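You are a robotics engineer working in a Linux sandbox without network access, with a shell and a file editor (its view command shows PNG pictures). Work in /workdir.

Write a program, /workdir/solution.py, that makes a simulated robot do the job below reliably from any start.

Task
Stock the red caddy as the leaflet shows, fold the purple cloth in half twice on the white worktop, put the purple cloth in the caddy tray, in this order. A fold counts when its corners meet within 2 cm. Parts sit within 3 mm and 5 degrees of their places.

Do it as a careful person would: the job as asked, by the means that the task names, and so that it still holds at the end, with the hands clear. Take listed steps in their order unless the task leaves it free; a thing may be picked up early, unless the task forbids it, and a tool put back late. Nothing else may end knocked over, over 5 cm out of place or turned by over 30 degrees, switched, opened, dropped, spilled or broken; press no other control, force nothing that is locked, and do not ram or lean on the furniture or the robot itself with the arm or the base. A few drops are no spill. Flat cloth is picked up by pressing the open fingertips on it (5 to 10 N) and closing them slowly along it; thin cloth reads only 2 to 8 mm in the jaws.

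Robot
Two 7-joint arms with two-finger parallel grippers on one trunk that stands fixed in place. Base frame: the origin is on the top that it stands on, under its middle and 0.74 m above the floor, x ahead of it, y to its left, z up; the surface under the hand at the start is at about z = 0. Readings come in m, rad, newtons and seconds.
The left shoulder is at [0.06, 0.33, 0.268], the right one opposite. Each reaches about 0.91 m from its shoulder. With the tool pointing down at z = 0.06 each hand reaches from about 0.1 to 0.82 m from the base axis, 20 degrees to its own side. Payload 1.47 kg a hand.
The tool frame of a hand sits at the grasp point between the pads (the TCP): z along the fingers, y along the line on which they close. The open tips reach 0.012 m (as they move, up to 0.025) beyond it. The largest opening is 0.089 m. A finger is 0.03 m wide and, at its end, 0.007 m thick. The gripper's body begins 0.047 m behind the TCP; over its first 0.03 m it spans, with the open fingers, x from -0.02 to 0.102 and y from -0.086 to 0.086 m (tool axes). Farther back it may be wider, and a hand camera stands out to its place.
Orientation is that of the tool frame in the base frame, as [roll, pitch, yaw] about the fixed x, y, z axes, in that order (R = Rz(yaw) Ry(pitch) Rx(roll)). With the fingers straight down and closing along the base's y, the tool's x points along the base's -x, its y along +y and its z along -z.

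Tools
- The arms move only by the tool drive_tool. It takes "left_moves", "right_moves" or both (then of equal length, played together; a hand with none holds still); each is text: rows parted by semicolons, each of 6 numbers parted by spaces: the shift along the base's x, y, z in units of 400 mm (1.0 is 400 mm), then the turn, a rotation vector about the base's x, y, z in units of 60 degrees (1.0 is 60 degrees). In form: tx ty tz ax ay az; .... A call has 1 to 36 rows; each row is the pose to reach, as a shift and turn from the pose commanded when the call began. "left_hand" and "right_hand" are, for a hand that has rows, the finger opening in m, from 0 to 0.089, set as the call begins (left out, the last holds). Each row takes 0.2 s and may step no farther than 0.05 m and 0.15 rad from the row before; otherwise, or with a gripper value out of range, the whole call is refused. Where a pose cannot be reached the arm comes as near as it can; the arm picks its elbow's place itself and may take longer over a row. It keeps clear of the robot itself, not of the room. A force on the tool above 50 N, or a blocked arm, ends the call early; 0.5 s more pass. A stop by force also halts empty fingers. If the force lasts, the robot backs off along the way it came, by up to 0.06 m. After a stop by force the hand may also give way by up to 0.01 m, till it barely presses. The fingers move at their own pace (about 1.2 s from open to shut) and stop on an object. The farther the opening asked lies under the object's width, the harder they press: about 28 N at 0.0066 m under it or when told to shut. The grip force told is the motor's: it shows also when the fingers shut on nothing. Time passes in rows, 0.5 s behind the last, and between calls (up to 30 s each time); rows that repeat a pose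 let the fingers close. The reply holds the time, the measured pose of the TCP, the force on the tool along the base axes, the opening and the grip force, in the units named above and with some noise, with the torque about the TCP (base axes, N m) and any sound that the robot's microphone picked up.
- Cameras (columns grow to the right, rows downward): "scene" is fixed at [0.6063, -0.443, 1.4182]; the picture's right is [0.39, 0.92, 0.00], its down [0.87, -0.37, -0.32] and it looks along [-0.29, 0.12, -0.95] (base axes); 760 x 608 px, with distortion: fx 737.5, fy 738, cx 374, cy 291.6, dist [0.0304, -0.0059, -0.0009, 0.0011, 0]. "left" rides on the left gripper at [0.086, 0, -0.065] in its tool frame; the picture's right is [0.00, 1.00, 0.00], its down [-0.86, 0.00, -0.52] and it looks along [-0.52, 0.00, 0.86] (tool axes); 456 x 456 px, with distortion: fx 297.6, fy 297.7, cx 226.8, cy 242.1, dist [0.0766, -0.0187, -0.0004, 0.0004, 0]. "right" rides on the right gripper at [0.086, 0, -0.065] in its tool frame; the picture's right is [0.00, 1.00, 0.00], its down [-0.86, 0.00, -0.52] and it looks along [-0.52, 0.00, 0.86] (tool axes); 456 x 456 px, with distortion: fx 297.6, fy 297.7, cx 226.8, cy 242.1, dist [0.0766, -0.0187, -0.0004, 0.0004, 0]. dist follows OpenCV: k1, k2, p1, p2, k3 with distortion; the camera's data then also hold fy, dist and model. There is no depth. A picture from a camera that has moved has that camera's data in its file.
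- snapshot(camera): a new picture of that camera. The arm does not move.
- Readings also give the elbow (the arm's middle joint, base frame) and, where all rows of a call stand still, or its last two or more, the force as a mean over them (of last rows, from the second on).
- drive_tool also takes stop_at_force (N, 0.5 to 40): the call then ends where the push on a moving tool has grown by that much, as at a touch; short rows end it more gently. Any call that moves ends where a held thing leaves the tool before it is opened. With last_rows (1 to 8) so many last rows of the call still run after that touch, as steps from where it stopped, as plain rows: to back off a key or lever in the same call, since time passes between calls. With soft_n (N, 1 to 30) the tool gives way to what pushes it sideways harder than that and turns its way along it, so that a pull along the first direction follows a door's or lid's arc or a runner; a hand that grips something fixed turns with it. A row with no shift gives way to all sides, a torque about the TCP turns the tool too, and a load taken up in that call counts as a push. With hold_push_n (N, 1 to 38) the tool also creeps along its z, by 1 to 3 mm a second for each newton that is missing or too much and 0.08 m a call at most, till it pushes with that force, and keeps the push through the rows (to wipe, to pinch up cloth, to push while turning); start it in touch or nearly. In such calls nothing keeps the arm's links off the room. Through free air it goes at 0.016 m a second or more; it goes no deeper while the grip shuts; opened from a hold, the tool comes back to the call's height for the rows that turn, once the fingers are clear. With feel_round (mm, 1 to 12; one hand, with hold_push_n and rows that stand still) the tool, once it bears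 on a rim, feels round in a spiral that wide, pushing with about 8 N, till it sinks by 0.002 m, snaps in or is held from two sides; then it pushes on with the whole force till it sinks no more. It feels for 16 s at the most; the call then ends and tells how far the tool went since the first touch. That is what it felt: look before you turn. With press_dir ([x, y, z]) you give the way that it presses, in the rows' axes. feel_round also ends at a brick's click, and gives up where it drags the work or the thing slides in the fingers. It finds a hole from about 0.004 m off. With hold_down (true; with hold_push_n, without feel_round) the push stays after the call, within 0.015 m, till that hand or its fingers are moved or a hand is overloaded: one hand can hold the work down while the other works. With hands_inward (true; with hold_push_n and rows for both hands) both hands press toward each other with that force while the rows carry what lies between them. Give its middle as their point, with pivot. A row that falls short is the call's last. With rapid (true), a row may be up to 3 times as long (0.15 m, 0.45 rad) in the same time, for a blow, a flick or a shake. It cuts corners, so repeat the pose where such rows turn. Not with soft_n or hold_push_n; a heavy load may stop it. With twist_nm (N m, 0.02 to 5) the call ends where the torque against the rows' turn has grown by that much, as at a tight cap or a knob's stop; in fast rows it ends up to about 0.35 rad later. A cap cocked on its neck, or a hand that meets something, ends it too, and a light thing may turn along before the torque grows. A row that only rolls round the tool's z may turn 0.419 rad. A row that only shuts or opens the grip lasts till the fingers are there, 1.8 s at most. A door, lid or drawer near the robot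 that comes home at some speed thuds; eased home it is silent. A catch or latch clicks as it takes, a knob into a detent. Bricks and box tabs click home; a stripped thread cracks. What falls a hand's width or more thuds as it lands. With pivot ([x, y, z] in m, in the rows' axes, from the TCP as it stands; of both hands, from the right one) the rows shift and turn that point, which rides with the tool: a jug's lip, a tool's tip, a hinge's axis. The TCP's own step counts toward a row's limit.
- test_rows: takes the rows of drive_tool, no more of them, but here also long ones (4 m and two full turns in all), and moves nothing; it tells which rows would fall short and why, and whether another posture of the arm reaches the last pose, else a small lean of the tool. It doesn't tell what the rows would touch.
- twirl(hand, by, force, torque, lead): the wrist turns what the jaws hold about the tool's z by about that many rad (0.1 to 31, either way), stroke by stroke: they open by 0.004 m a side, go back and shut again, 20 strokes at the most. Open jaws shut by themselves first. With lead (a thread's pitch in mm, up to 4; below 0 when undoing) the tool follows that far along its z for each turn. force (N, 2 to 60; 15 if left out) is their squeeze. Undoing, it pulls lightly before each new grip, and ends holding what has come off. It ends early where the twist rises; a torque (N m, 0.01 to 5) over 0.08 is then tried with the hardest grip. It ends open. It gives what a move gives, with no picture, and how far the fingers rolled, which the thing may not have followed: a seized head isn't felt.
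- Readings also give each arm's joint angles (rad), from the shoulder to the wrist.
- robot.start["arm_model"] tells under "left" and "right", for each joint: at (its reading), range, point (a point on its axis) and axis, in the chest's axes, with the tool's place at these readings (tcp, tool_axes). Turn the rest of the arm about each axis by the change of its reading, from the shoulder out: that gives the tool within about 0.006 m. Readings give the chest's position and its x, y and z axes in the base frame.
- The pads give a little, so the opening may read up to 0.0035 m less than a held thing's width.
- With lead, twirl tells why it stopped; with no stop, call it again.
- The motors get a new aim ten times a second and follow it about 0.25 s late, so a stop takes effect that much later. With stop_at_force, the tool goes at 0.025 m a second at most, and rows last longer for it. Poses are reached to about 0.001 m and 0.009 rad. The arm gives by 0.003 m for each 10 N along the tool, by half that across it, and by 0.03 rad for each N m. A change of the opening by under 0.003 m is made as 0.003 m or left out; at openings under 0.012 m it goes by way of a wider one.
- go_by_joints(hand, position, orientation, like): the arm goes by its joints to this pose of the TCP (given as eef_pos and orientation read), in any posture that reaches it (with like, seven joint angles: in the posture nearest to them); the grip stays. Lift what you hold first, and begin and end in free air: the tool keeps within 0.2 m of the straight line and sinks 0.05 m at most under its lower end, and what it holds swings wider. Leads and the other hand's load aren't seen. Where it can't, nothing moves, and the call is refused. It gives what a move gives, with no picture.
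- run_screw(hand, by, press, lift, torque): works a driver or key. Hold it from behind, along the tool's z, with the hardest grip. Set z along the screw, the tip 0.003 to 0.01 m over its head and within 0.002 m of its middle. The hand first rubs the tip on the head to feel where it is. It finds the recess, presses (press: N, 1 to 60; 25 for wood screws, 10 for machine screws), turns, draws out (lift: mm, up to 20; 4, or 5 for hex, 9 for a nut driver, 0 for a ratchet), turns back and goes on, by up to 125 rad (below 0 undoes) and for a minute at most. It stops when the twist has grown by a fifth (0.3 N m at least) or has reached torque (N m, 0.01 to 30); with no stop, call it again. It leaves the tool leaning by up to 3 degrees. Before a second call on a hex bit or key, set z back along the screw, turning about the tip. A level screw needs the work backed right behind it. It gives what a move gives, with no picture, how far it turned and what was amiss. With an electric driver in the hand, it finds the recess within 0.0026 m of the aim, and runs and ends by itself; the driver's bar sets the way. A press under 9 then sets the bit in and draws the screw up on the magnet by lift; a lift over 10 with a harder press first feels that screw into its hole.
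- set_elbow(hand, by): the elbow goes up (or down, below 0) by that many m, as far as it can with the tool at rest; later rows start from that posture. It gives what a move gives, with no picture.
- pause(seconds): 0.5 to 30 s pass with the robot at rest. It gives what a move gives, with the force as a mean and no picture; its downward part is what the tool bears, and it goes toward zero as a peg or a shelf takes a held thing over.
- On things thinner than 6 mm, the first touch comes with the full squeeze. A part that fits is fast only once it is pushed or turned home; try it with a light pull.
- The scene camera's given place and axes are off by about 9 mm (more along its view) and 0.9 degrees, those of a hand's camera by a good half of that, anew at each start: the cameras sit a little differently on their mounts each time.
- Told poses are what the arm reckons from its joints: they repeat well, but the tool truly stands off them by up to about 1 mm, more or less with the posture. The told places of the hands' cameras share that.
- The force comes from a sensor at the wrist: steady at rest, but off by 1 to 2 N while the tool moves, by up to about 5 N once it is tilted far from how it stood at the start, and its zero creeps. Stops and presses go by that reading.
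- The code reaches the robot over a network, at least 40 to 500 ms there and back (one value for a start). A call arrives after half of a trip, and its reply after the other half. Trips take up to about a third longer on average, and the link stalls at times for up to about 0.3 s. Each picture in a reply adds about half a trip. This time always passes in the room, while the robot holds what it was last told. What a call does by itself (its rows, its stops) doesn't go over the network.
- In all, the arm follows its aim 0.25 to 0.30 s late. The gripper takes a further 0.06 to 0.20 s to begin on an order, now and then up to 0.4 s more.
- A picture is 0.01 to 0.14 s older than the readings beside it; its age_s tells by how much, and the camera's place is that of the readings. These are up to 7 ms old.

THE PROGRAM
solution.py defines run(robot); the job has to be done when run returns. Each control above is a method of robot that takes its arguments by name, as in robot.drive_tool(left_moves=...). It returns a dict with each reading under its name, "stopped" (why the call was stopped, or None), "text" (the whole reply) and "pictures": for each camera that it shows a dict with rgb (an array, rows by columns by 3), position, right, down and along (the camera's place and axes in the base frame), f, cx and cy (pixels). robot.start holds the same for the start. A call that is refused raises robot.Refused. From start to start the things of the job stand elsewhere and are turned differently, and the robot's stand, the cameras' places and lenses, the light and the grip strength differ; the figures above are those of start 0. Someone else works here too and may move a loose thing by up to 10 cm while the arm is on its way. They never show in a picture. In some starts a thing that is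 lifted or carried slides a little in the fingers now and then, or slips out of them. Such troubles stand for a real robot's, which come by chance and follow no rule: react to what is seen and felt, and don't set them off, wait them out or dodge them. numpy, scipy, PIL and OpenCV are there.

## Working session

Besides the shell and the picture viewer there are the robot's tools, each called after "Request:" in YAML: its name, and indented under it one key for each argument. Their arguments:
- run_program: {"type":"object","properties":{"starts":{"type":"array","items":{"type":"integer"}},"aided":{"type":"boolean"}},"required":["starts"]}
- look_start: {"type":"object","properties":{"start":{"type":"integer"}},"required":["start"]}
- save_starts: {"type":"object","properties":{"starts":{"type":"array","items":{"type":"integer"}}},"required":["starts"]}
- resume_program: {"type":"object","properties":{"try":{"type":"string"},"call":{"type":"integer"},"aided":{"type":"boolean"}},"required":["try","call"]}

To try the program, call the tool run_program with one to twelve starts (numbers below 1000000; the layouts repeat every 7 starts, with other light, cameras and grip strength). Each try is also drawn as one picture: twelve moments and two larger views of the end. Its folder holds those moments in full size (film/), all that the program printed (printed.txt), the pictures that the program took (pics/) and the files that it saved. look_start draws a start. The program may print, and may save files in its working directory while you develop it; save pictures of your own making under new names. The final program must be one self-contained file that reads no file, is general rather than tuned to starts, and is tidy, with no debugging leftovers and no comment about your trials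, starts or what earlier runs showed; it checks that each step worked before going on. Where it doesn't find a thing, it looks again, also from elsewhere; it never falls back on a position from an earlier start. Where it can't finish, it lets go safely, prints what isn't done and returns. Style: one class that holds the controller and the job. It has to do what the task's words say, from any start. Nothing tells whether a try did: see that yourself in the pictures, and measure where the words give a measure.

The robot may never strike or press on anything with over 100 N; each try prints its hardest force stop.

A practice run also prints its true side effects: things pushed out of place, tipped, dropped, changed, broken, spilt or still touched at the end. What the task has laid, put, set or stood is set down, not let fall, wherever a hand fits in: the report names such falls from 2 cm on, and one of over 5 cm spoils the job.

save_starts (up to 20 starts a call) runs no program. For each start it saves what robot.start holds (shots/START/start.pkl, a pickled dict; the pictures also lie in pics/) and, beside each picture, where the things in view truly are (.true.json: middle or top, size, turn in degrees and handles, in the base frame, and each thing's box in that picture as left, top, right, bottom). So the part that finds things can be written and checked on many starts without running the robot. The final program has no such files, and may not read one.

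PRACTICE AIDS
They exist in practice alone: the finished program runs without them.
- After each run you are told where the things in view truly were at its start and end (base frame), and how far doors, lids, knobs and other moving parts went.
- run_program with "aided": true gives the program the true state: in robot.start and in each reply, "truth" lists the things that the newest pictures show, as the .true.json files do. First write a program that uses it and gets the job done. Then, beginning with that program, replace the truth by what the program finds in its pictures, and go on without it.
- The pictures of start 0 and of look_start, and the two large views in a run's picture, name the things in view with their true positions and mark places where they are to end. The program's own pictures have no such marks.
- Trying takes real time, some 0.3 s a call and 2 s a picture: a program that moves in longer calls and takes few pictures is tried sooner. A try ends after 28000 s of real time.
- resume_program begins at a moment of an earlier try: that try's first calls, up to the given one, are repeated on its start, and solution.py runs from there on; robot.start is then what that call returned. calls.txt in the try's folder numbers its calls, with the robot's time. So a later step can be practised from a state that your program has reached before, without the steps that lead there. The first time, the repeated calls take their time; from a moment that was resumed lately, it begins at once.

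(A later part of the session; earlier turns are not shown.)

```bash
cd /workdir; wc -l src/*.py; cat src/00_head.py; cat src/90_run.py
```

```text
  213 src/00_head.py
  375 src/10_vision.py
   96 src/15_cloth_vision.py
  158 src/20_motion.py
  476 src/30_stock.py
  360 src/40_cloth.py
   22 src/90_run.py
 1700 total
"""Stocks the caddy, folds the cloth in half twice and lays it in the caddy's tray."""
from types import SimpleNamespace

import cv2
import numpy as np
from scipy import ndimage
from scipy.optimize import least_squares
from scipy.sparse import coo_matrix, csgraph
from scipy.spatial.distance import cdist
from scipy.spatial.transform import Rotation

HANDS = ("left", "right")
UP = np.array([0.0, 0.0, 1.0])

# The kit in the leaflet's order. `profile` is a part's outline as (radius, height) from foot to top, `lines`
# the circles that show on it, `paint` its colours as (colour, from, to), `grip` its width in the jaws, `depth`
# how far under its top it is taken, `seat` its socket's place along the caddy's row, `ring` that socket's rim.
CAN = dict(profile=[(0.024, 0.0), (0.026, 0.0018), (0.026, 0.098), (0.025, 0.102), (0.025, 0.130), (0.021, 0.134)],
           lines=[(0.026, 0.0958), (0.026, 0.0995), (0.025, 0.102)], grip=0.052, depth=0.024, ring=0.029)
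PARTS = [
    SimpleNamespace(name="cleaner can", paint=[("blue", 0.0, 0.094), ("blue", 0.1, 0.13)], seat=-0.0985, **CAN),
    SimpleNamespace(name="dye can", paint=[("red", 0.0, 0.094), ("red", 0.1, 0.13)], seat=-0.0375, **CAN),
    SimpleNamespace(name="developer can", paint=[("white", 0.0, 0.094), ("white", 0.1, 0.13)], seat=0.0615, **CAN),
    SimpleNamespace(name="lamp", paint=[("yellow", 0.0, 0.068), ("black", 0.076, 0.104)], seat=0.012,
                    profile=[(0.0138, 0.0), (0.0138, 0.077), (0.017, 0.077), (0.017, 0.101), (0.014, 0.104)],
                    lines=[(0.017, 0.077)], grip=0.034, depth=0.009, ring=0.017),
    SimpleNamespace(name="crayon", paint=[("green", 0.0, 0.068), ("white", 0.072, 0.086)], seat=0.1095,
                    profile=[(0.012, 0.0), (0.012, 0.0675), (0.009, 0.071), (0.008, 0.071), (0.008, 0.082), (0.004, 0.086)],
                    lines=[(0.008, 0.071)], grip=0.024, depth=0.005, ring=0.015),
]
HUES = {"red": (-22, 16, 0.35), "yellow": (28, 64, 0.45), "green": (85, 170, 0.25),
        "blue": (190, 236, 0.3), "purple": (243, 305, 0.16)}    # from hue, to hue, least saturation
RIM_Z = 0.0415          # the sockets' rims, above the worktop
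FLOOR_Z = 0.004         # the floor of the sockets and of the tray
CLOTH = 0.31            # the cloth's side
CORNER_SHARES = np.array([0.33, 0.27, 0.26])    # how much of small discs round a flat corner is cloth
HEAP_Z = 0.062          # the crumpled cloth is no higher than this
TRAY = (0.039, 0.257, -0.130, 0.130)    # the tray in the caddy's own axes, from the middle of the row
# Upright posts (x, y, radius, top) that the hand keeps off: the mast's bracket, and what stands taller.
BRACKET = (0.045, 0.0, 0.03, 0.104)
TALL = [(-0.005, 0.0, 0.03, 1.0), (0.06, 0.33, 0.055, 1.0), (0.06, -0.33, 0.055, 1.0)] + [
    (-0.14, y, 0.06, 0.3) for y in np.arange(-0.45, 0.0, 0.05)]
WORKTOP = ((-0.15, -0.885), (0.407, 0.405))     # the part of the robot's worktop that the hands get at
JAWS_OPEN = 0.089
PUSH = 6.5              # how hard the fingertips press on cloth
SLOWLY = (0.043, 0.039, 0.034, 0.027, 0.02, 0.012)
MODE = "X"
CHECK = True
DRIFT = 0.0
LAY = ((0.18, 0.33, 0), (0.185, 0.28, 0), (0.25, 0.21, 0.25), (0.33, 0.12, 0.55), (0.41, 0.045, 0.8), (0.475, 0.008, 1))
LANDING = ((0.382, -0.36, 0.16, 30, 0), (0.382, -0.33, 0.12, 32, 0), (0.38, -0.28, 0.075, 35, 0),
           (0.375, -0.24, 0.042, 35, 1), (0.371, -0.21, 0.024, 35, 2.3), (0.366, -0.175, 0.012, 35, 4))
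GIVE = 0.0003           # how far the arm gives along the tool, for each newton
CAMERA_AT = np.array([0.086, 0.0, -0.065])                                       # in the tool frame
CAMERA_AXES = np.array([[0, 1, 0], [-0.8556, 0, -0.5177], [-0.5177, 0, 0.8556]])  # right, down, along


class Trouble(Exception):
    """A step did not work out."""


# ---------------------------------------------------------------- geometry

def unit(v):
    v = np.asarray(v, float)
    return v / np.maximum(np.linalg.norm(v, axis=-1, keepdims=True), 1e-12)


def heading(degrees):
    return np.array([np.cos(np.radians(degrees)), np.sin(np.radians(degrees)), 0.0])


def bearing(v):
    return float(np.degrees(np.arctan2(v[1], v[0])))


def wrap(degrees):
    return (degrees + 180.0) % 360.0 - 180.0


def yaw_of(axes):
    """The way that the tool's camera side faces, whatever its lean."""
    return bearing(np.cross(axes[:, 1], -UP))


def at_height(p, z):
    return np.array([p[0], p[1], z], float)


def turn(vector):
    return Rotation.from_rotvec(vector).as_matrix()


def turn_between(axes, target):
    return Rotation.from_matrix(target @ axes.T).as_rotvec()


def tool(yaw, lean=0.0, toward=None):
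    """Fingers down with the camera's side toward `yaw`, the wrist leaning toward `toward` (degrees)."""
    upright = np.column_stack([heading(yaw), heading(yaw - 90.0), -UP])
    return turn(np.radians(lean) * heading((yaw if toward is None else toward) + 90.0)) @ upright


def aimed(eye, target, side):
    """The tool pose that has its camera at `eye`, looking at `target`, the picture's top toward `side`."""
    along = unit(np.asarray(target, float) - eye)
    right = unit(np.cross(along, heading(side)))
    axes = Rotation.from_matrix(np.column_stack([right, np.cross(along, right), along]) @ CAMERA_AXES).as_matrix()
    return eye - axes @ CAMERA_AT, axes


def tip_reach(opening):
    """How far the fingertips stand beyond the grasp point."""
    return 0.025 - 0.013 * (opening / JAWS_OPEN) ** 2.3


def tipped(point, axes, opening=0.0):
    """The tool pose that has the fingertips' lowest edge at a point."""
    return point - axes @ (0.015 * np.clip(-axes[2, 0] / 0.1, -1, 1), 0.0, tip_reach(opening)), axes


def hand_boxes(opening):
    """The hand as boxes (low corner, high corner) in the tool frame; the first six are the fingers."""
    half, tip = opening / 2, tip_reach(opening)
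    finger = [((-0.016, half, tip - 0.02), (0.016, half + 0.009, tip)),
              ((-0.016, half, tip - 0.044), (0.016, half + 0.014, tip - 0.02)),
              ((-0.018, half, -0.06), (0.018, half + 0.04, tip - 0.044))]
    other = [((a[0], -b[1], a[2]), (b[0], -a[1], b[2])) for a, b in finger]
    body = [((-0.025, -0.052, -0.17), (0.036, 0.052, -0.047)),
            ((-0.06, -0.03, -0.12), (-0.025, 0.03, -0.085)),
            ((0.036, -0.02, -0.12), (0.112, 0.02, -0.062))]
    return np.array(finger + other + body)


def hand_points(opening):
    """Points spread through the hand, in the tool frame."""
    points = []
    for low, high in hand_boxes(opening):
        ticks = [np.linspace(a, b, int((b - a) / step) + 2) for a, b, step in zip(low, high, (0.006, 0.006, 0.015))]
        points.append(np.stack(np.meshgrid(*ticks), -1).reshape(-1, 3))
    return np.vstack(points)


def clearance(points, posts):
    """The least distance, up to 2 cm, from the points to upright posts (x, y, radius, top)."""
    posts = np.reshape(posts, (-1, 4))
    gaps = [0.02]
    for top in np.unique(posts[:, 3]):
        low, some = points[points[:, 2] < top + 0.02], posts[posts[:, 3] == top]
        gaps.append(np.maximum(cdist(low[:, :2], some[:, :2]) - some[:, 2], low[:, 2:] - top).min(initial=0.02))
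    return min(gaps)


def nearness(distance, within):
    """1 at no distance, falling smoothly to 0 at `within`."""
    return np.clip(1 - distance / within, 0.0, None) ** 2


def cheapest_way(grid, cost, start, goal):
    """A smooth line over a grid of places, from start to goal, along which the cost sums up least."""
    places, index = grid.reshape(-1, 3), np.arange(cost.size).reshape(cost.shape)
    pairs = [(index[1:], index[:-1]), (index[:, 1:], index[:, :-1]),
             (index[1:, 1:], index[:-1, :-1]), (index[1:, :-1], index[:-1, 1:])]
    one, other = (np.concatenate([pair[k].ravel() for pair in pairs]) for k in (0, 1))
    weights = np.linalg.norm(places[one] - places[other], axis=1) * (cost.flat[one] + cost.flat[other])
    first, last = (np.linalg.norm((places - end)[:, :2], axis=1).argmin() for end in (start, goal))
    toward = csgraph.dijkstra(coo_matrix((weights, (one, other)), (cost.size, cost.size)), False, last, True)[1]
    cells = [first]
    while cells[-1] != last:
        cells.append(toward[cells[-1]])
    return np.vstack([start, ndimage.gaussian_filter1d(places[cells], 2, axis=0, mode="nearest")[2:-2], goal])


def height_of(part):
    return part.profile[-1][1]


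def radius_at(part, height):
    radii, heights = np.transpose(part.profile)
    return np.interp(height, heights, radii, left=0.0, right=0.0)


def above_rim(part):
    """What shows of a seated part, as a part of its own that stands on the rim."""
    cut = RIM_Z - FLOOR_Z
    return SimpleNamespace(
        profile=[(radius_at(part, cut), 0.0)] + [(radius, z - cut) for radius, z in part.profile if z > cut],
        lines=[(radius, z - cut) for radius, z in part.lines],
        paint=[(colour, max(low - cut, 0.0), high - cut) for colour, low, high in part.paint])


def posts_of(part, foot, axis=UP):
    """Upright posts that together cover a part."""
    if axis[2] > 0.98:
        return [(foot[0], foot[1], radius, foot[2] + top) for radius, top in part.profile[1:]]
    middles = foot + np.outer(np.linspace(0.1, 0.9, 6) * height_of(part), axis)
    return [(x, y, part.grip * 0.6, z + part.grip / 2) for x, y, z in middles]


def part_points(part, foot, axis):
    """Points round a part's foot and top."""
    first = unit(np.cross(axis, UP if abs(axis[2]) < 0.7 else heading(0)))
    angles = np.radians(np.arange(0, 360, 30))[:, None]
    circle = part.grip / 2 * (np.cos(angles) * first + np.sin(angles) * np.cross(axis, first))
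    return np.vstack([foot + share * height_of(part) * axis + circle for share in (0.0, 0.5, 1.0)])


def on_caddy(caddy, across, along, z):
    """A point given in the caddy's own axes; `caddy` is (x, y, yaw) of the middle of its row."""
    return at_height(caddy, z) + np.multiply.outer(across, heading(caddy[2])) \
        + np.multiply.outer(along, heading(caddy[2] + 90.0))



    # ------------------------------------------------------------ the job

    def prepare(self):
        for hand, other in zip(HANDS, HANDS[::-1]):
            self.park(other)
            self.calibrate(hand)

    def run(self):
        steps = [(self.prepare, "find the caddy"), (self.stock, "stock the caddy"),
                 (self.fold_and_stow, "fold the cloth twice and put it in the tray")]
        for done, (step, _) in enumerate(steps):
            try:
                step()
            except (Trouble, self.robot.Refused) as trouble:
                print(f"Giving up: {trouble}. Not done: {'; '.join(words for _, words in steps[done:])}.")
                return
        print("Done: the caddy is stocked, and the folded cloth lies in its tray.")


def run(robot):
    Job(robot).run()
```

```bash
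cd /workdir; cat src/40_cloth.py
```

```text
    # ------------------------------------------------------------ holding the cloth

    def fingers_at(self, hand, point, yaw, opening=0.0):
        """The pose with the fingertips at a point: upright, but leaning out where the arm's own column is near."""
        out = at_height(point, 0.0) - self.base(hand)
        lean = np.interp(np.linalg.norm(out) + 0.2 * point[2], (0.12, 0.2, 0.204), (23, 7, 0))
        return tipped(np.array(point, float), tool(yaw, lean, bearing(out)), opening)

    def fingertips(self, hand):
        position, axes = self.pose(hand)
        return position + axes[:, 2] * tip_reach(self.opening(hand))

    def raised(self, hand, by):
        return self.fingertips(hand) + UP * by, yaw_of(self.aim[hand][1])

    def span(self):
        return np.linalg.norm(self.fingertips("left") - self.fingertips("right"))

    def holds(self, hand):
        return 0.0007 < self.opening(hand) < 0.02

    def wait_aside(self, hand):
        """Takes an empty hand up and out of the other's way."""
        way = 10.0 if hand == "left" else -55.0
        position = self.around(hand, way, 0.42, 0.3)
        if not self.arrived(hand, position):
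            self.shift(hand, UP * max(0.16 - self.aim[hand][0][2], 0.0))
            self.swing(hand, position, tool(way))

    def fits(self, hand, position, axes):
        """Whether the arm reaches a pose, with room for the hand and with the wrist free to turn outward."""
        roll = wrap(yaw_of(axes) - bearing(position - self.base(hand))) * (1 if hand == "left" else -1)
        posts = self.obstacles() + TALL
        if hand == "left" and np.linalg.norm((position - self.base("right"))[:2]) < 0.19:
            return False
        if hand == "right" and self.holds("left"):
            other, other_axes = self.pose("left")
            posts += [(*(other + ahead * other_axes[:, 0])[:2], radius, 1.0) for ahead, radius in ((0, 0.075), (0.09, 0.04))]
        return (-85 < roll < 165 and self.posture(hand, position, axes)[1] < 0.015
                and clearance(hand_points(0.04) @ axes.T + position, posts) > 0.003)

    def hover(self, hand, position, axes, jaws):
        """Brings an empty hand to a pose, from above."""
        start, start_axes = self.aim[hand]
        if np.linalg.norm(position - start) > 0.12 or np.linalg.norm(turn_between(start_axes, axes)) > 0.8:
            self.shift(hand, UP * max(0.13 - start[2], 0.0))
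            if not self.swing(hand, at_height(position, max(position[2], 0.13)), axes):
                raise Trouble(f"the {hand} hand can't get over the cloth")
        above = at_height(position, max(position[2], self.aim[hand][0][2])), axes
        if self.move(hand, above, above, (position, axes), jaws=jaws, step=0.035, rest=1) \
                or not self.arrived(hand, position, 0.006):
            raise Trouble(f"the {hand} hand can't get down to the cloth")

    def press(self, hand, point, yaw, opening, push, rows):
        """Presses the fingertips on the cloth."""
        self.hover(hand, *self.fingers_at(hand, at_height(point, 0.014), yaw, opening), opening)
        self.shift(hand, -UP * 0.026, step=0.005, stop_at_force=4)
        self.shift(hand, np.zeros(3), rest=rows, hold_push_n=push)

    def pinch(self, grips, openings=(0.04,)):
        """Presses the open fingertips on the cloth at (point, yaw) and closes them along it, through these openings.

        Returns whether every hand caught it.
        """
        for hand, (point, yaw) in grips.items():
            self.press(hand, point, yaw, openings[0], PUSH, 3)
        for width in (*openings[1:], 0.0):
            self.drive({hand: [self.aim[hand]] for hand in grips}, jaws=dict.fromkeys(grips, width),
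                       rest=0 if width else 5, hold_push_n=PUSH)
        return all(self.holds(hand) for hand in grips)

    def through(self, hand, places):
        """Tool poses through places (fingertips, yaw), with others between them so that the wrist doesn't wind up."""
        poses = []
        for (start, start_yaw), (end, yaw) in zip([self.raised(hand, 0.0)] + places, places):
            before, after = (bearing(np.subtract(point, self.base(hand))) for point in (start, end))
            turned = wrap(yaw - after) - wrap(start_yaw - before) + wrap(after - before)
            poses += [self.fingers_at(hand, np.add(start, end) / 2, start_yaw + turned / 2),
                      self.fingers_at(hand, end, yaw)]
        return poses

    def tow(self, poses, step, rest):
        """Takes the hands that hold the cloth through poses, together."""
        if self.drive(poses, step=step, rest=rest) or not all(self.holds(hand) for hand in poses):
            raise Trouble("the cloth slipped out of a hand")
        if not all(self.arrived(hand, way[-1][0], 0.01) for hand, way in poses.items()):
            raise Trouble("the hands could not carry the cloth all the way")

    def carry(self, ways, step=0.02, rest=1):
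        """Takes the fingertips that hold the cloth through places (point, yaw)."""
        self.tow({hand: self.through(hand, places) for hand, places in ways.items()}, step, rest)

    def carry_between(self, middles, span, **options):
        """Carries the cloth between both hands, which face outward and keep `span` apart along y."""
        half = heading(90) * span / 2
        self.carry({"left": [(middle + half, 90) for middle in middles],
                    "right": [(middle - half, -90) for middle in middles]}, **options)

    def release(self, hands, opening=0.04):
        """Opens the fingers and draws them back."""
        self.drive({hand: [self.aim[hand]] for hand in hands}, jaws=dict.fromkeys(hands, opening))
        self.drive({hand: [(self.aim[hand][0] - 0.08 * self.aim[hand][1][:, 2], self.aim[hand][1])] for hand in hands},
                   step=0.02)

    # ------------------------------------------------------------ spreading the cloth

    def view_cloth(self, expected=-0.24):
        """The cloth from above, through the right hand's camera, from as many places along y as it takes."""
        views = []
        for y in sorted((-0.24, -0.42, -0.05, 0.1, -0.65), key=lambda y: abs(y - expected)):
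            self.shift("right", UP * max(0.13 - self.aim["right"][0][2], 0.0), jaws=JAWS_OPEN)
            if self.swing("right", np.array([0.3, y, 0.27]), tool(0, -8)):
                views.append(self.look("right"))
                plan = cloth_plan(views)
                if plan is not None and (self.holds("left") or np.mean(plan.hidden) < 0.1):
                    return plan
        return cloth_plan(views) if views else None

    def way_in(self, hand, point, yaw):
        """A yaw near this one, or else its opposite, that lets the hand pinch upright at a point; or None."""
        ways = yaw + np.array([0, -10, 10, -20, 20, 180]) if point[0] < WORKTOP[1][0] - 0.02 else ()
        return next((way for way in ways if self.fits(hand, *tipped(point, tool(way)))), None)

    def best_tip(self, plan, hand, toward=None):
        """Of the tips that a hand gets at, the farthest one toward a bearing, or else the one most like a corner."""
        def cost(tip):
            off = tip.shares - CORNER_SHARES
            total = np.maximum(off, -off / 2) @ (0.5, 1.0, 0.5)
            if toward is not None:
                total -= 6 * tip.at @ heading(toward)
            elif self.holds("left"):
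                total += np.interp(np.linalg.norm((tip.at - self.fingertips("left"))[:2]), (0.305, 0.33), (0, 0.5))
            return total + sum(0.1 * nearness(np.linalg.norm(tip.at - at), 0.02) for at in self.tried)

        for tip in sorted(tips_of(plan) if plan else [], key=cost):
            if (hand == "right" or tip.at[1] < -0.075) \
                    and self.way_in(hand, tip.at - 0.02 * tip.out, bearing(tip.out)) is not None:
                return tip
        return None

    def take_tip(self, hand, seen):
        """Looks at a tip from straight above and pinches it."""
        if seen is None:
            raise Trouble(f"the {hand} hand gets at no tip of the cloth")
        self.tried.append(seen.at)
        for side in bearing(seen.out) + np.array([0, 45, -45, 90, -90, 135, -135, 180]):
            over = at_height(seen.at + 0.015 * heading(side), 0.16) - tool(side) @ CAMERA_AT, tool(side)
            if self.fits(hand, *over):
                self.hover(hand, *over, 0.06)
                break
        plan = cloth_plan([self.look(hand)])
        tips = [tip for tip in (tips_of(plan) if plan else []) if np.linalg.norm(tip.at - seen.at) < 0.035]
        if not tips:
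            raise Trouble("the cloth is not where it was")
        tip = min(tips, key=lambda tip: tip.shares[:2].sum() + 3 * np.linalg.norm(tip.at - seen.at))
        for depth in (0.009, 0.014):
            point, yaw, opening = bite_of(plan, tip, depth)
            way = self.way_in(hand, point, yaw)
            if way is not None and self.pinch({hand: (point, way)}, [opening]):
                return
            self.release([hand], opening)
        raise Trouble("the cloth could not be pinched")

    def take_flank(self, plan):
        """Pinches the cloth with the right hand a little short of the end opposite the left hand, and to one side."""
        held = at_height(self.fingertips("left"), 0.0)
        end = plan.outline[np.linalg.norm(plan.outline - held, axis=1).argmax()]
        flanks = plan.outline[np.abs(np.linalg.norm(plan.outline - end, axis=1) - 0.075) < 0.001]
        for at in sorted(flanks, key=lambda at: -abs(np.cross(at - held, unit(end - held))[2])):
            out = outward(plan, at)
            way = self.way_in("right", at - 0.012 * out, bearing(out))
            if way is not None and self.pinch({"right": (at - 0.012 * out, way)}):
                return
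        raise Trouble("the cloth's side could not be pinched")

    def lay_alone(self, hand):
        """Lets the cloth hang from one hand and lays it along the worktop, so that its lowest corner trails."""
        point, yaw = self.raised(hand, max(0.2 - self.fingertips(hand)[2], 0.0))
        middle = np.array([0.3, -0.2, max(point[2], 0.25)])
        self.tow({hand: [tipped(point, self.aim[hand][1]), self.fingers_at(hand, middle, yaw)]}, 0.03, 0)
        roll = np.clip(wrap(yaw - bearing(middle - self.base(hand))), -60, 60)
        end = -0.68 if hand == "right" else -0.32
        way = [(np.array([0.31, y, z]), bearing((0.31, y, 0.0) - self.base(hand)) + roll)
               for y, z in ((-0.08, 0.44), (end / 2 - 0.02, 0.33), (end, 0.012))]
        self.carry({hand: way[:1]}, 0.03, rest=6)
        self.carry({hand: way[1:]}, 0.02)
        self.release([hand])

    def stretch(self):
        """Lifts the cloth in both hands and draws them apart till it is taut; returns their distance."""
        def tension():
            return (self.state["right_ft_force"][1] - self.state["left_ft_force"][1]) / 2

        span = np.clip(0.255, self.span() - 0.05, self.span() - 0.005)
        self.carry({hand: [self.raised(hand, 0.05)] for hand in HANDS}, rest=0)
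        self.carry_between([(0.3, -0.1 - span / 2, 0.34)], span, step=0.025, rest=5)
        slack = tension()
        while span < 0.425 and tension() < slack + 0.7:
            span += 0.006
            self.carry_between([(0.3, -0.1 - span / 2, 0.34)], span, rest=2)
        return span - 0.008

    def lay_out(self, span):
        """Lays the cloth down toward the worktop's edge and a little over it, if it proves to hang by one whole side."""
        y = -0.083 - span / 2
        way = [(x, y + DRIFT * share, z) for x, z, share in LAY]
        self.carry_between([(0.3, y, 0.33), way[0]], span, step=0.03, rest=6)
        self.carry_between(way[1:4], span, step=0.018)
        laid = plan_grid((LAY[2][0] - 0.055, y - 0.13), (LAY[2][0] - 0.01, y + 0.12), 0.005, 0.002)
        if purple_share([self.look(hand) for hand in HANDS], laid) < 0.95 and CHECK:
            return False
        self.carry_between(way[4:], span, rest=2)
        self.release(HANDS)
        return True

    def draw_over_edge(self, span, y, end):
        """Lowers the hanging cloth before the worktop and draws it back over the edge, which smooths it."""
        self.carry_between([(0.435, y, self.fingertips("left")[2]), (0.435, y, 0.097)], span, rest=2)
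        self.carry_between([(0.39, y, 0.057), (0.33, y, 0.022), (end, y, 0.005)], span, step=0.012, rest=2)

    def spread(self, plan, as_found):
        """Gets two neighbouring corners into the hands and lays the cloth out flat by them.

        Where no corner shows, the cloth is trailed till it ends in one. Held by that corner and off its diagonal,
        it lies down with a neighbouring corner standing out alone.
        """
        tip = self.best_tip(plan, "left", None if as_found else 90)
        long = tip is not None and tip.at[1] - plan.outline[:, 1].min() > 1.2 * CLOTH
        if tip is None or not (long or as_found and tip.shares[1] < 0.31):
            self.take_tip("right", self.best_tip(plan, "right", 90))
            return self.lay_alone("right")
        self.wait_aside("right")
        self.take_tip("left", tip)
        self.carry({"left": [self.raised("left", 0.03), ((0.35, -0.12, 0.05), 10)]}, 0.015)
        if long:
            self.take_flank(self.view_cloth(-0.42))
        else:
            self.take_tip("right", self.best_tip(self.view_cloth(), "right"))
        span = self.stretch()
        if long or not (0.25 < span < 0.305 and self.lay_out(span)):
            self.draw_over_edge(span, -0.135 - span / 2, 0.17)
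            self.release(["right"])
            self.take_tip("right", self.best_tip(self.view_cloth(), "right", 20))
            span = self.stretch()
            if not 0.25 < span < 0.305:
                raise Trouble("the cloth does not hang by one side")
            if MODE == "Y":
                self.draw_over_edge(span, -0.095 - span / 2, 0.215)
                return self.release(HANDS)
            self.draw_over_edge(span, -0.095 - span / 2, 0.23)
            self.carry_between([(0.27, -0.095 - span / 2, 0.25)], span, step=0.03)
            if not self.lay_out(span):
                raise Trouble("the cloth does not hang by one side")

    # ------------------------------------------------------------ folding the cloth

    def flatten(self, corners):
        """Presses the curl out of the spread cloth's two near corners."""
        for hand, corner, inward in (("right", corners[0], 45), ("left", corners[1], -45)):
            self.press(hand, corner + 0.016 * heading(inward), 0 if hand == "right" else 45, 0.0, 8, 10)
            self.release([hand], 0.0)
            self.wait_aside(hand)

    def lift_by_midline(self, left, right, turns, openings):
        """Pinches the cloth at both ends of a line, the hands in these turns, and lifts it till its halves hang together."""
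        way = unit(left - right)
        grips = {"left": (left - 0.013 * way, bearing(way)), "right": (right + 0.013 * way, bearing(-way))}
        for hands in turns:
            if not self.pinch({hand: grips[hand] for hand in hands}, openings):
                raise Trouble("the cloth's edge could not be pinched")
        self.carry({hand: [self.raised(hand, 0.166)] for hand in HANDS}, 0.018, rest=2)
        return self.span()

    def fold_first(self, corners):
        """Lifts the spread cloth by its middle and draws it back onto the worktop over the edge."""
        half = np.linalg.norm(corners[1] - corners[0]) / 2 + 0.002
        span = self.lift_by_midline(corners[1] + half * unit(corners[2] - corners[1]),
                                    corners[0] + half * unit(corners[3] - corners[0]), [["right"], ["left"]], [0.04])
        self.draw_over_edge(span, -0.235, 0.25)
        self.release(HANDS)

    def fold_second(self, corners):
        """Lifts the strip by its middle and lays it down toward the caddy.

        Both hands close at once and slowly, so that both layers rise into one ridge. The left hand, which has the
        open edges, leans and runs ahead, so that it draws their corners even.
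        """
        self.wait_aside("right")
        span = self.lift_by_midline(corners[2:].mean(0), corners[:2].mean(0), [HANDS], SLOWLY)
        poses = {hand: [] for hand in HANDS}
        for x, y, z, lean, ahead in LANDING:
            point = np.array([x, y, z])
            poses["left"].append(tipped(point, tool(0, lean, 90)))
            poses["right"].append(self.fingers_at("right", point - span * heading(ahead), 180))
        self.tow({hand: way[:1] for hand, way in poses.items()}, 0.02, 4)
        self.tow({hand: way[1:] for hand, way in poses.items()}, 0.012, 2)
        self.release(HANDS, 0.022)

    def stow(self, corners):
        """Draws the folded cloth by its crease over the caddy's wall into the tray."""
        way = unit(corners[1] + corners[2] - corners[0] - corners[3])
        point = corners[1:3].mean(0) - 0.005 * way
        if not self.pinch({"right": (point, bearing(way) - 90)}):
            raise Trouble("the folded cloth could not be pinched")
        self.carry({"right": [(on_caddy(self.caddy, *place), self.caddy[2] + yaw) for place, yaw in (
            ((0.165, -0.17, 0.087), 10), ((0.145, -0.11, 0.092), 10), ((0.145, -0.04, 0.057), 0),
            ((0.148, 0.03, 0.027), 0), ((0.148, 0.085, 0.011), 0))]}, step=0.012, rest=2)
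        self.release(["right"], 0.035)

    def in_tray(self, corners):
        across_row, along_row, _ = np.transpose((corners - at_height(self.caddy, 0.0)) @ tool(self.caddy[2]))
        return np.all((across_row > TRAY[0]) & (across_row < TRAY[1]) & (np.abs(along_row) < TRAY[3]))

    def put_down(self):
        """After a mishap: lays what the hands still hold of the cloth on the worktop."""
        self.drive({hand: [self.aim[hand]] for hand in HANDS}, rest=3)
        holding = [hand for hand in HANDS if self.holds(hand)][-1:]
        for hand in HANDS:
            if hand not in holding:
                self.release([hand])
                self.wait_aside(hand)
        for hand in holding:
            try:
                self.lay_alone(hand)
            except Trouble:
                self.shift(hand, -UP * max(self.fingertips(hand)[2] - 0.06, 0.0), step=0.02)
                self.release([hand])

    def fold_and_stow(self):
        """Looks at the cloth and takes the next step that its shape calls for, till it lies folded in the tray."""
        done, self.tried = 0, []
        for attempt in range(40):
            self.wait_aside("left")
            plan = self.view_cloth(0.1 if done == 3 else -0.24)
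            if plan is None:
                raise Trouble("the cloth was not found")
            sheet = oblong(plan, (0.19, 0.25), (0.3, 0.325))
            strip = oblong(plan, (0.145, 0.168), (0.3, 0.325)) if done == 1 else None
            square = oblong(plan, (0.145, 0.17), (0.135, 0.175)) if done >= 2 else None
            if square is not None and self.in_tray(square):
                return
            try:
                if square is not None:
                    self.stow(square)
                    done = 3
                elif strip is not None:
                    self.fold_second(strip)
                    done = 2
                elif sheet is not None:
                    self.flatten(sheet)
                    self.fold_first(sheet)
                    done = 1
                else:
                    done = 0
                    self.spread(plan, attempt < 1)
            except Trouble as trouble:
                print(f"Trying again: {trouble}")
                self.put_down()
        raise Trouble("the cloth could not be folded and laid in the tray")
```

```bash
cd /workdir; cat src/15_cloth_vision.py; cat src/20_motion.py; cat dev/f4.py dev/p4.py; cat mkf.sh mkc.sh; cat dev/f1.py
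```

```text
# ---------------------------------------------------------------- the cloth

def cloth_plan(views, z=0.002):
    """The cloth from above, a millimetre to the cell: the places that are purple in every view that shows them."""
    def judged(grid):
        pixels = [project(view, grid) for view in views]
        shown = [pick(view.free, at) for view, at in zip(views, pixels)]
        bare = [seen & (sample(view.masks["purple"], at) < 0.5) for view, at, seen in zip(views, pixels, shown)]
        return np.any(shown, axis=0) & ~np.any(bare, axis=0), np.any(shown, axis=0)

    coarse = plan_grid(WORKTOP[0], np.add(WORKTOP[1], 0.06), 0.006, z)
    labels, count = ndimage.label(ndimage.binary_opening(judged(coarse)[0]))
    if not count:
        return None
    spots = coarse[labels == np.bincount(labels[labels > 0]).argmax()]
    grid = plan_grid(spots.min(0) - 0.07, spots.max(0) + 0.07, 0.001, z)
    cloth, shown = judged(grid)
    labels = ndimage.label(ndimage.binary_closing(cloth, iterations=1))[0]
    cloth = ndimage.binary_fill_holes(labels == np.bincount(labels[labels > 0]).argmax())
    outline = max(cv2.findContours(np.uint8(cloth), cv2.RETR_EXTERNAL, cv2.CHAIN_APPROX_NONE)[0], key=len)[:, 0]
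    cells = outline[:, 1], outline[:, 0]
    return SimpleNamespace(grid=grid, cloth=cloth, outline=grid[cells], hidden=disc_mean(~shown, 10)[cells] > 0.01)


def on_plan(plan, layer, points):
    return pick(layer, (points - plan.grid[0, 0])[..., 1::-1] / 0.001)


def disc_mean(layer, radius):
    disc = np.float32(np.hypot(*np.ogrid[-radius:radius + 1, -radius:radius + 1]) <= radius)
    return cv2.filter2D(np.float32(layer), -1, disc / disc.sum(), borderType=cv2.BORDER_CONSTANT)


def outward(plan, at):
    """The way out of the cloth at a place of its outline."""
    return unit(at - plan.grid[plan.cloth & (np.linalg.norm(plan.grid - at, axis=2) < 0.02)].mean(0))


def tips_of(plan):
    """The outline's pointed places, each with the way that it points and the cloth's share of discs round it."""
    shares = np.column_stack([on_plan(plan, disc_mean(plan.cloth, radius), plan.outline) for radius in (7, 16, 32)])
    blunt = shares[:, :2].mean(1)
    tips = []
    for k in np.flatnonzero((blunt == ndimage.minimum_filter1d(blunt, 41, mode="wrap")) & ~plan.hidden):
        at = plan.outline[k]
        if all(np.linalg.norm(at - tip.at) > 0.01 for tip in tips):
            tips.append(SimpleNamespace(at=at, out=outward(plan, at), shares=shares[k]))
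    return tips


def quadrangle(plan):
    """The corners of the four straight sides that fit the cloth's outline, and how far the outline strays from them."""
    outline = plan.outline[:, :2]
    corners = cv2.boxPoints(cv2.minAreaRect(np.float32(outline * 1000))) / 1000.0
    for _ in range(3):
        ways = unit(np.roll(corners, -1, 0) - corners)
        normals = ways[:, ::-1] * (1, -1)
        off = np.abs(outline @ normals.T - (corners * normals).sum(1))
        lines = [cv2.fitLine(np.float32(outline[off.argmin(1) == k] * 1000), cv2.DIST_L1, 0, 0.01, 0.01).ravel()
                 for k in range(4)]
        rows = np.array([(way_y, -way_x, (way_y * x - way_x * y) / 1000) for way_x, way_y, x, y in lines])
        corners = np.array([np.linalg.lstsq(rows[[k - 1, k], :2], rows[[k - 1, k], 2], rcond=None)[0] for k in range(4)])
    return np.column_stack([corners, np.zeros(4)]), float(off.min(1).max())


def oblong(plan, across_x, along_y):
    """The corners (near right, near left, far left, far right) if the cloth lies as a neat oblong of this size."""
    corners, stray = quadrangle(plan)
    corners = corners[np.argsort([(-90.0 - bearing(corner - corners.mean(0))) % 360 for corner in corners])]
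    sides = np.linalg.norm(corners - np.roll(corners, -1, 0), axis=1)
    fits = all(low < side < high for side, (low, high) in zip(sides, (along_y, across_x) * 2))
    return corners if fits and stray < 0.009 else None


def bite_of(plan, tip, depth):
    """Where, which way and how wide the open fingers go down to take in a tip: a narrow one by its last `depth`."""
    if tip.shares[1] > 0.24:
        return tip.at - (depth + 0.011) * tip.out, bearing(tip.out), 0.04
    near = plan.grid[plan.cloth & (np.linalg.norm(plan.grid - tip.at, axis=2) < 0.06)]
    off = np.linalg.norm(near - tip.at, axis=1)
    end, rest = near[off < 0.012], near[off > 0.018]
    options = []
    for yaw in bearing(tip.out) + np.arange(-90, 91, 5):
        out, side = heading(yaw), heading(yaw + 90)
        middle = out * ((end @ out).max() - depth + 0.015) + side * (end @ side).mean()
        beyond = np.maximum(np.abs((rest - middle) @ np.column_stack([out, side])) - (0.015, 0.022), 0.0)
        options.append((nearness(np.linalg.norm(beyond, axis=1), 0.016).sum() + abs(yaw - bearing(tip.out)) / 5, yaw, middle))
    _, yaw, middle = min(options, key=lambda option: option[0])
    return middle, yaw, 0.03


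def purple_share(views, points):
    """How many of the points that the views show are cloth in them."""
    pixels = [project(view, points) for view in views]
    shown = sum(pick(view.free, at).sum() for view, at in zip(views, pixels))
    return sum(pick(view.free & view.masks["purple"], at).sum() for view, at in zip(views, pixels)) / max(shown, 1)
class Job:
    """Drives the two arms through the whole job."""

    def __init__(self, robot):
        self.robot = robot
        self.state = robot.start
        self.arms = robot.start["arm_model"]
        self.chest = np.array(robot.start["chest position"], float)
        self.aim = {hand: self.pose(hand) for hand in HANDS}
        self.mount = {hand: np.zeros(6) for hand in HANDS}
        self.caddy = None
        self.white = {hand: np.full(3, 200.0) for hand in HANDS}
        self.loose = {}
        self.held = None
        self.tried = []
        self.heap = []
        self.stocked = []

    # ------------------------------------------------------------ the arms

    def pose(self, hand):
        return (np.array(self.state[hand + "_eef_pos"], float),
                Rotation.from_euler("xyz", self.state[hand + "_orientation"]).as_matrix())

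    def opening(self, hand):
        return self.state[hand + "_width"]

    def base(self, hand):
        return at_height(self.chest + self.arms[hand]["point"][0], 0.0)

    def around(self, hand, degrees, radius, z):
        return at_height(self.base(hand) + radius * heading(degrees), z)

    def chain(self, hand, angles):
        """The tool's pose and every joint's point and axis at these joint angles."""
        arm = self.arms[hand]
        axes, shift, points, lines = np.eye(3), np.zeros(3), [], []
        for point, axis, change in zip(arm["point"], unit(arm["axis"]), np.subtract(angles, arm["at"])):
            points.append(axes @ (self.chest + point) + shift)
            lines.append(axes @ axis)
            step = turn(lines[-1] * change)
            axes, shift = step @ axes, step @ (shift - points[-1]) + points[-1]
        return (axes @ (self.chest + arm["tcp"]) + shift, axes @ np.transpose(arm["tool_axes"]),
                np.array(points), np.array(lines))

    def posture(self, hand, position, axes):
        """Joint angles with the elbow up for a tool pose, and how far they miss it."""
        limits = np.array(self.arms[hand]["range"])
        sign = np.sign(self.arms[hand]["axis"][0][2])
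        way = bearing(position - 0.247 * axes[:, 2] - self.base(hand))
        roll = wrap(way - yaw_of(axes))
        angles = np.array([np.radians(way) * sign, -0.3, 0.0, 2.0, 0.0, 1.4, np.radians(roll) * sign])
        for _ in range(60):
            now, now_axes, points, lines = self.chain(hand, angles)
            miss = np.r_[position - now, 0.3 * turn_between(now_axes, axes), -0.3 * angles[2]]
            if np.linalg.norm(miss) < 3e-4:
                break
            slope = np.vstack([np.cross(lines, now - points).T, 0.3 * lines.T, 0.3 * np.eye(7)[2]])
            step = np.linalg.solve(slope.T @ slope + 1e-4 * np.eye(7), slope.T @ miss)
            angles = np.clip(angles + step * min(1.0, 0.5 / np.abs(step).max()), limits[:, 0], limits[:, 1])
        return angles, float(np.linalg.norm(miss))

    def rows_text(self, hand, poses):
        start, start_axes = self.aim[hand]
        rows, before = [], np.zeros(3)
        for position, axes in poses:
            vector = turn_between(start_axes, axes)
            before = min(vector, vector - 2 * np.pi * unit(vector), key=lambda v: np.linalg.norm(v - before))
            rows.append(" ".join(f"{v:.5f}" for v in np.r_[(position - start) / 0.4, before / np.radians(60)]))
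        return "; ".join(rows)

    def reaches(self, hand, *poses):
        reply = self.robot.test_rows(**{hand + "_moves": self.rows_text(hand, poses)})
        return "short" not in reply["text"]

    def drive(self, ways, step=0.045, jaws=None, rest=0, **options):
        """Takes each hand through its poses, together; returns why the motion was stopped, if it was."""
        rows = {hand: [self.aim[hand]] for hand in ways}
        for goals in zip(*ways.values()):
            legs = {}
            for hand, (position, axes) in zip(ways, goals):
                start, start_axes = rows[hand][-1]
                legs[hand] = (start, position - start, start_axes, turn_between(start_axes, axes))
            count = max(1, *(int(np.ceil(max(np.linalg.norm(shift) / step, np.linalg.norm(vector) / 0.14)))
                             for _, shift, _, vector in legs.values()))
            for hand, (start, shift, start_axes, vector) in legs.items():
                rows[hand] += [(start + shift * s, turn(vector * s) @ start_axes)
                               for s in np.arange(1, count + 1) / count]
        rows = {hand: poses[1:] + poses[-1:] * rest for hand, poses in rows.items()}
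        for first in range(0, len(next(iter(rows.values()))), 36):
            call = {hand + "_moves": self.rows_text(hand, poses[first:first + 36]) for hand, poses in rows.items()}
            call.update({hand + "_hand": float(width) for hand, width in (jaws or {}).items()})
            self.state = self.robot.drive_tool(**call, **options)
            astray = "out of reach" in self.state["text"] or self.state["stopped"]
            for hand, poses in rows.items():
                self.aim[hand] = poses[first:first + 36][-1]
                if astray or "hold_push_n" in options or not self.arrived(hand, self.aim[hand][0], 0.008):
                    position, axes = self.pose(hand)
                    give = 0.0 if astray else GIVE * self.state[hand + "_ft_force"][2]
                    self.aim[hand] = position - UP * give, axes
            if astray:
                break
        return self.state["stopped"]

    def move(self, hand, *poses, jaws=None, **options):
        return self.drive({hand: poses}, jaws=None if jaws is None else {hand: jaws}, **options)

    def shift(self, hand, by, **options):
        return self.move(hand, (self.aim[hand][0] + by, self.aim[hand][1]), **options)

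    def set_jaws(self, hand, width):
        return self.move(hand, self.aim[hand], jaws=width)

    def arrived(self, hand, position, within=0.004):
        return np.linalg.norm(self.pose(hand)[0] - position) < within

    def swing(self, hand, position, axes):
        """Goes by the joints, through free air, into the elbow-up posture for this pose."""
        like = self.posture(hand, position, axes)[0]
        try:
            self.state = self.robot.go_by_joints(
                hand=hand, position=position.tolist(), like=like.tolist(),
                orientation=Rotation.from_matrix(axes).as_euler("xyz").tolist())
        except self.robot.Refused:
            return False
        there = not self.state["stopped"] and self.arrived(hand, position)
        self.aim[hand] = (position, axes) if there else self.pose(hand)
        return there

    def along(self, hand, line, axes, step):
        """Even poses along a line, seen from above, that come to `axes` without winding up the wrist."""
        start, start_axes = self.aim[hand]
        rolls = [wrap(yaw_of(a) - bearing(p - self.base(hand))) for p, a in ((start, start_axes), (line[-1], axes))]
        leans = [turn_between(tool(0), turn(-np.radians(yaw_of(a)) * UP) @ a) for a in (start_axes, axes)]
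        covered = np.r_[0.0, np.cumsum(np.linalg.norm(np.diff(line[:, :2], axis=0), axis=1) + 1e-6)]
        count = int(max(covered[-1] / step, abs(rolls[1] - rolls[0]) / 7, np.linalg.norm(leans[1] - leans[0]) / 0.12))
        poses = []
        for s in np.arange(1, count + 1) / (count + 1):
            position = np.array([np.interp(s * covered[-1], covered, line[:, 0]),
                                 np.interp(s * covered[-1], covered, line[:, 1]), np.interp(s, (0, 1), line[[0, -1], 2])])
            yaw = bearing(position - self.base(hand)) + np.interp(s, (0, 1), rolls)
            poses.append((position, turn(np.radians(yaw) * UP) @ turn(leans[0] + s * (leans[1] - leans[0])) @ tool(0)))
        return poses + [(line[-1], axes)]

    def park(self, hand):
        """Turns an arm straight out to its own side, where it is least in the other's way."""
        way = 90.0 if hand == "left" else -90.0
        return self.swing(hand, self.around(hand, way, 0.52, 0.32), tool(way))

    def look(self, hand):
        """A new picture from a hand's camera, with the camera's corrected place."""
        picture = self.robot.snapshot(camera=hand)["pictures"][hand]
        return view_of(picture, self.mount[hand], self.opening(hand), self.white[hand])

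    def look_from(self, hand, eye, target, side):
        """A view from this place, or None if the arm can't get its camera there."""
        return self.look(hand) if self.swing(hand, *aimed(np.array(eye, float), target, side)) else None

import os,re
def run(robot):
    global SLOWLY
    n=int(re.search(r'start(\d+)',os.getcwd()).group(1)); kind=KINDS.get(n)
    spy=Spy(robot); j=Job(spy); spy.limit=LIMIT; print('KIND',kind,MODE,DRIFT,LAY[0][0])
    ctrace(j,spy)
    st=j.stock
    def st2(): st(); print('STOCKED',spy.last['time_s'],'real %.0f'%(time.time()-spy.t0),{h:[np.round(j.white[h],1).tolist(),np.round(j.mount[h],5).tolist(),np.round(j.caddy,5).tolist()] for h in HANDS})
    j.stock=st2
    if kind:
        where,count,hand=kind; seen=[0]; tw=j.tow
        def tow(poses,step,rest):
            if spy.tag==where or where=='any':
                seen[0]+=1
                if seen[0]==count:
                    if where=='stow': tw({h:w[:5] for h,w in poses.items()},step,0)
                    else: tw(poses,step,rest)
                    j.set_jaws(hand,0.03); j.set_jaws(hand,0.0); raise Trouble('INJECTED')
            tw(poses,step,rest)
        j.tow=tow
        if where=='narrow':
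            good=SLOWLY; SLOWLY=(0.037,0.033,0.029,0.024,0.018,0.012); sp=j.spread
            def sp2(p,a):
                global SLOWLY
                if not a: SLOWLY=good
                sp(p,a)
            j.spread=sp2
    try: j.run()
    except TimeoutError as e: print('GAVE UP',e)
    print('real %.0f'%(time.time()-spy.t0))
import os,re
LIMIT=2300
KINDS={86:('lay_out',2,'left'),87:('stretch',3,'right'),88:('fold_first',2,'left'),89:('fold_first',1,'right'),90:('lay_out',1,'right'),91:('stretch',2,'left')}
KINDS.update({n:('stow',1,'right') for n in range(92,98)})
_m=re.search(r'start(\d+)',os.getcwd()); _n=int(_m.group(1)) if _m else 0
MODE='XY'[_n%2]
DRIFT=[-0.012,-0.024,-0.036][_n%3]
if _n%4<2 or _n<92: LAY=((0.165,0.33,0),(0.175,0.30,0),(0.265,0.225,0.25),(0.34,0.135,0.55),(0.42,0.05,0.8),(0.495,0.008,1))
#!/bin/bash
cd /workdir; ./mk.sh src/*.py dev/model.py dev/cals.py dev/dbg.py dev/cl.py "$@"; python3 -c "import solution"
#!/bin/bash
cd /workdir; ./mk.sh src/00_head.py src/10_vision.py $(ls src/15_*.py 2>/dev/null) src/20_motion.py src/30_stock.py $(ls src/40_*.py 2>/dev/null) dev/model.py dev/cals.py dev/dbg.py dev/cl.py "$@"; python3 -c "import solution"
def run(robot):
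    spy=Spy(robot); j=Job(spy); spy.limit=1900
    ctrace(j,spy)
    st=j.stock
    def st2(): st(); print('STOCKED',spy.last['time_s'],'real %.0f'%(time.time()-spy.t0),{h:[np.round(j.white[h],1).tolist(),np.round(j.mount[h],5).tolist(),np.round(j.caddy,5).tolist()] for h in HANDS})
    j.stock=st2
    try: j.run()
    except TimeoutError as e: print('GAVE UP',e)
    print('real %.0f'%(time.time()-spy.t0))
```

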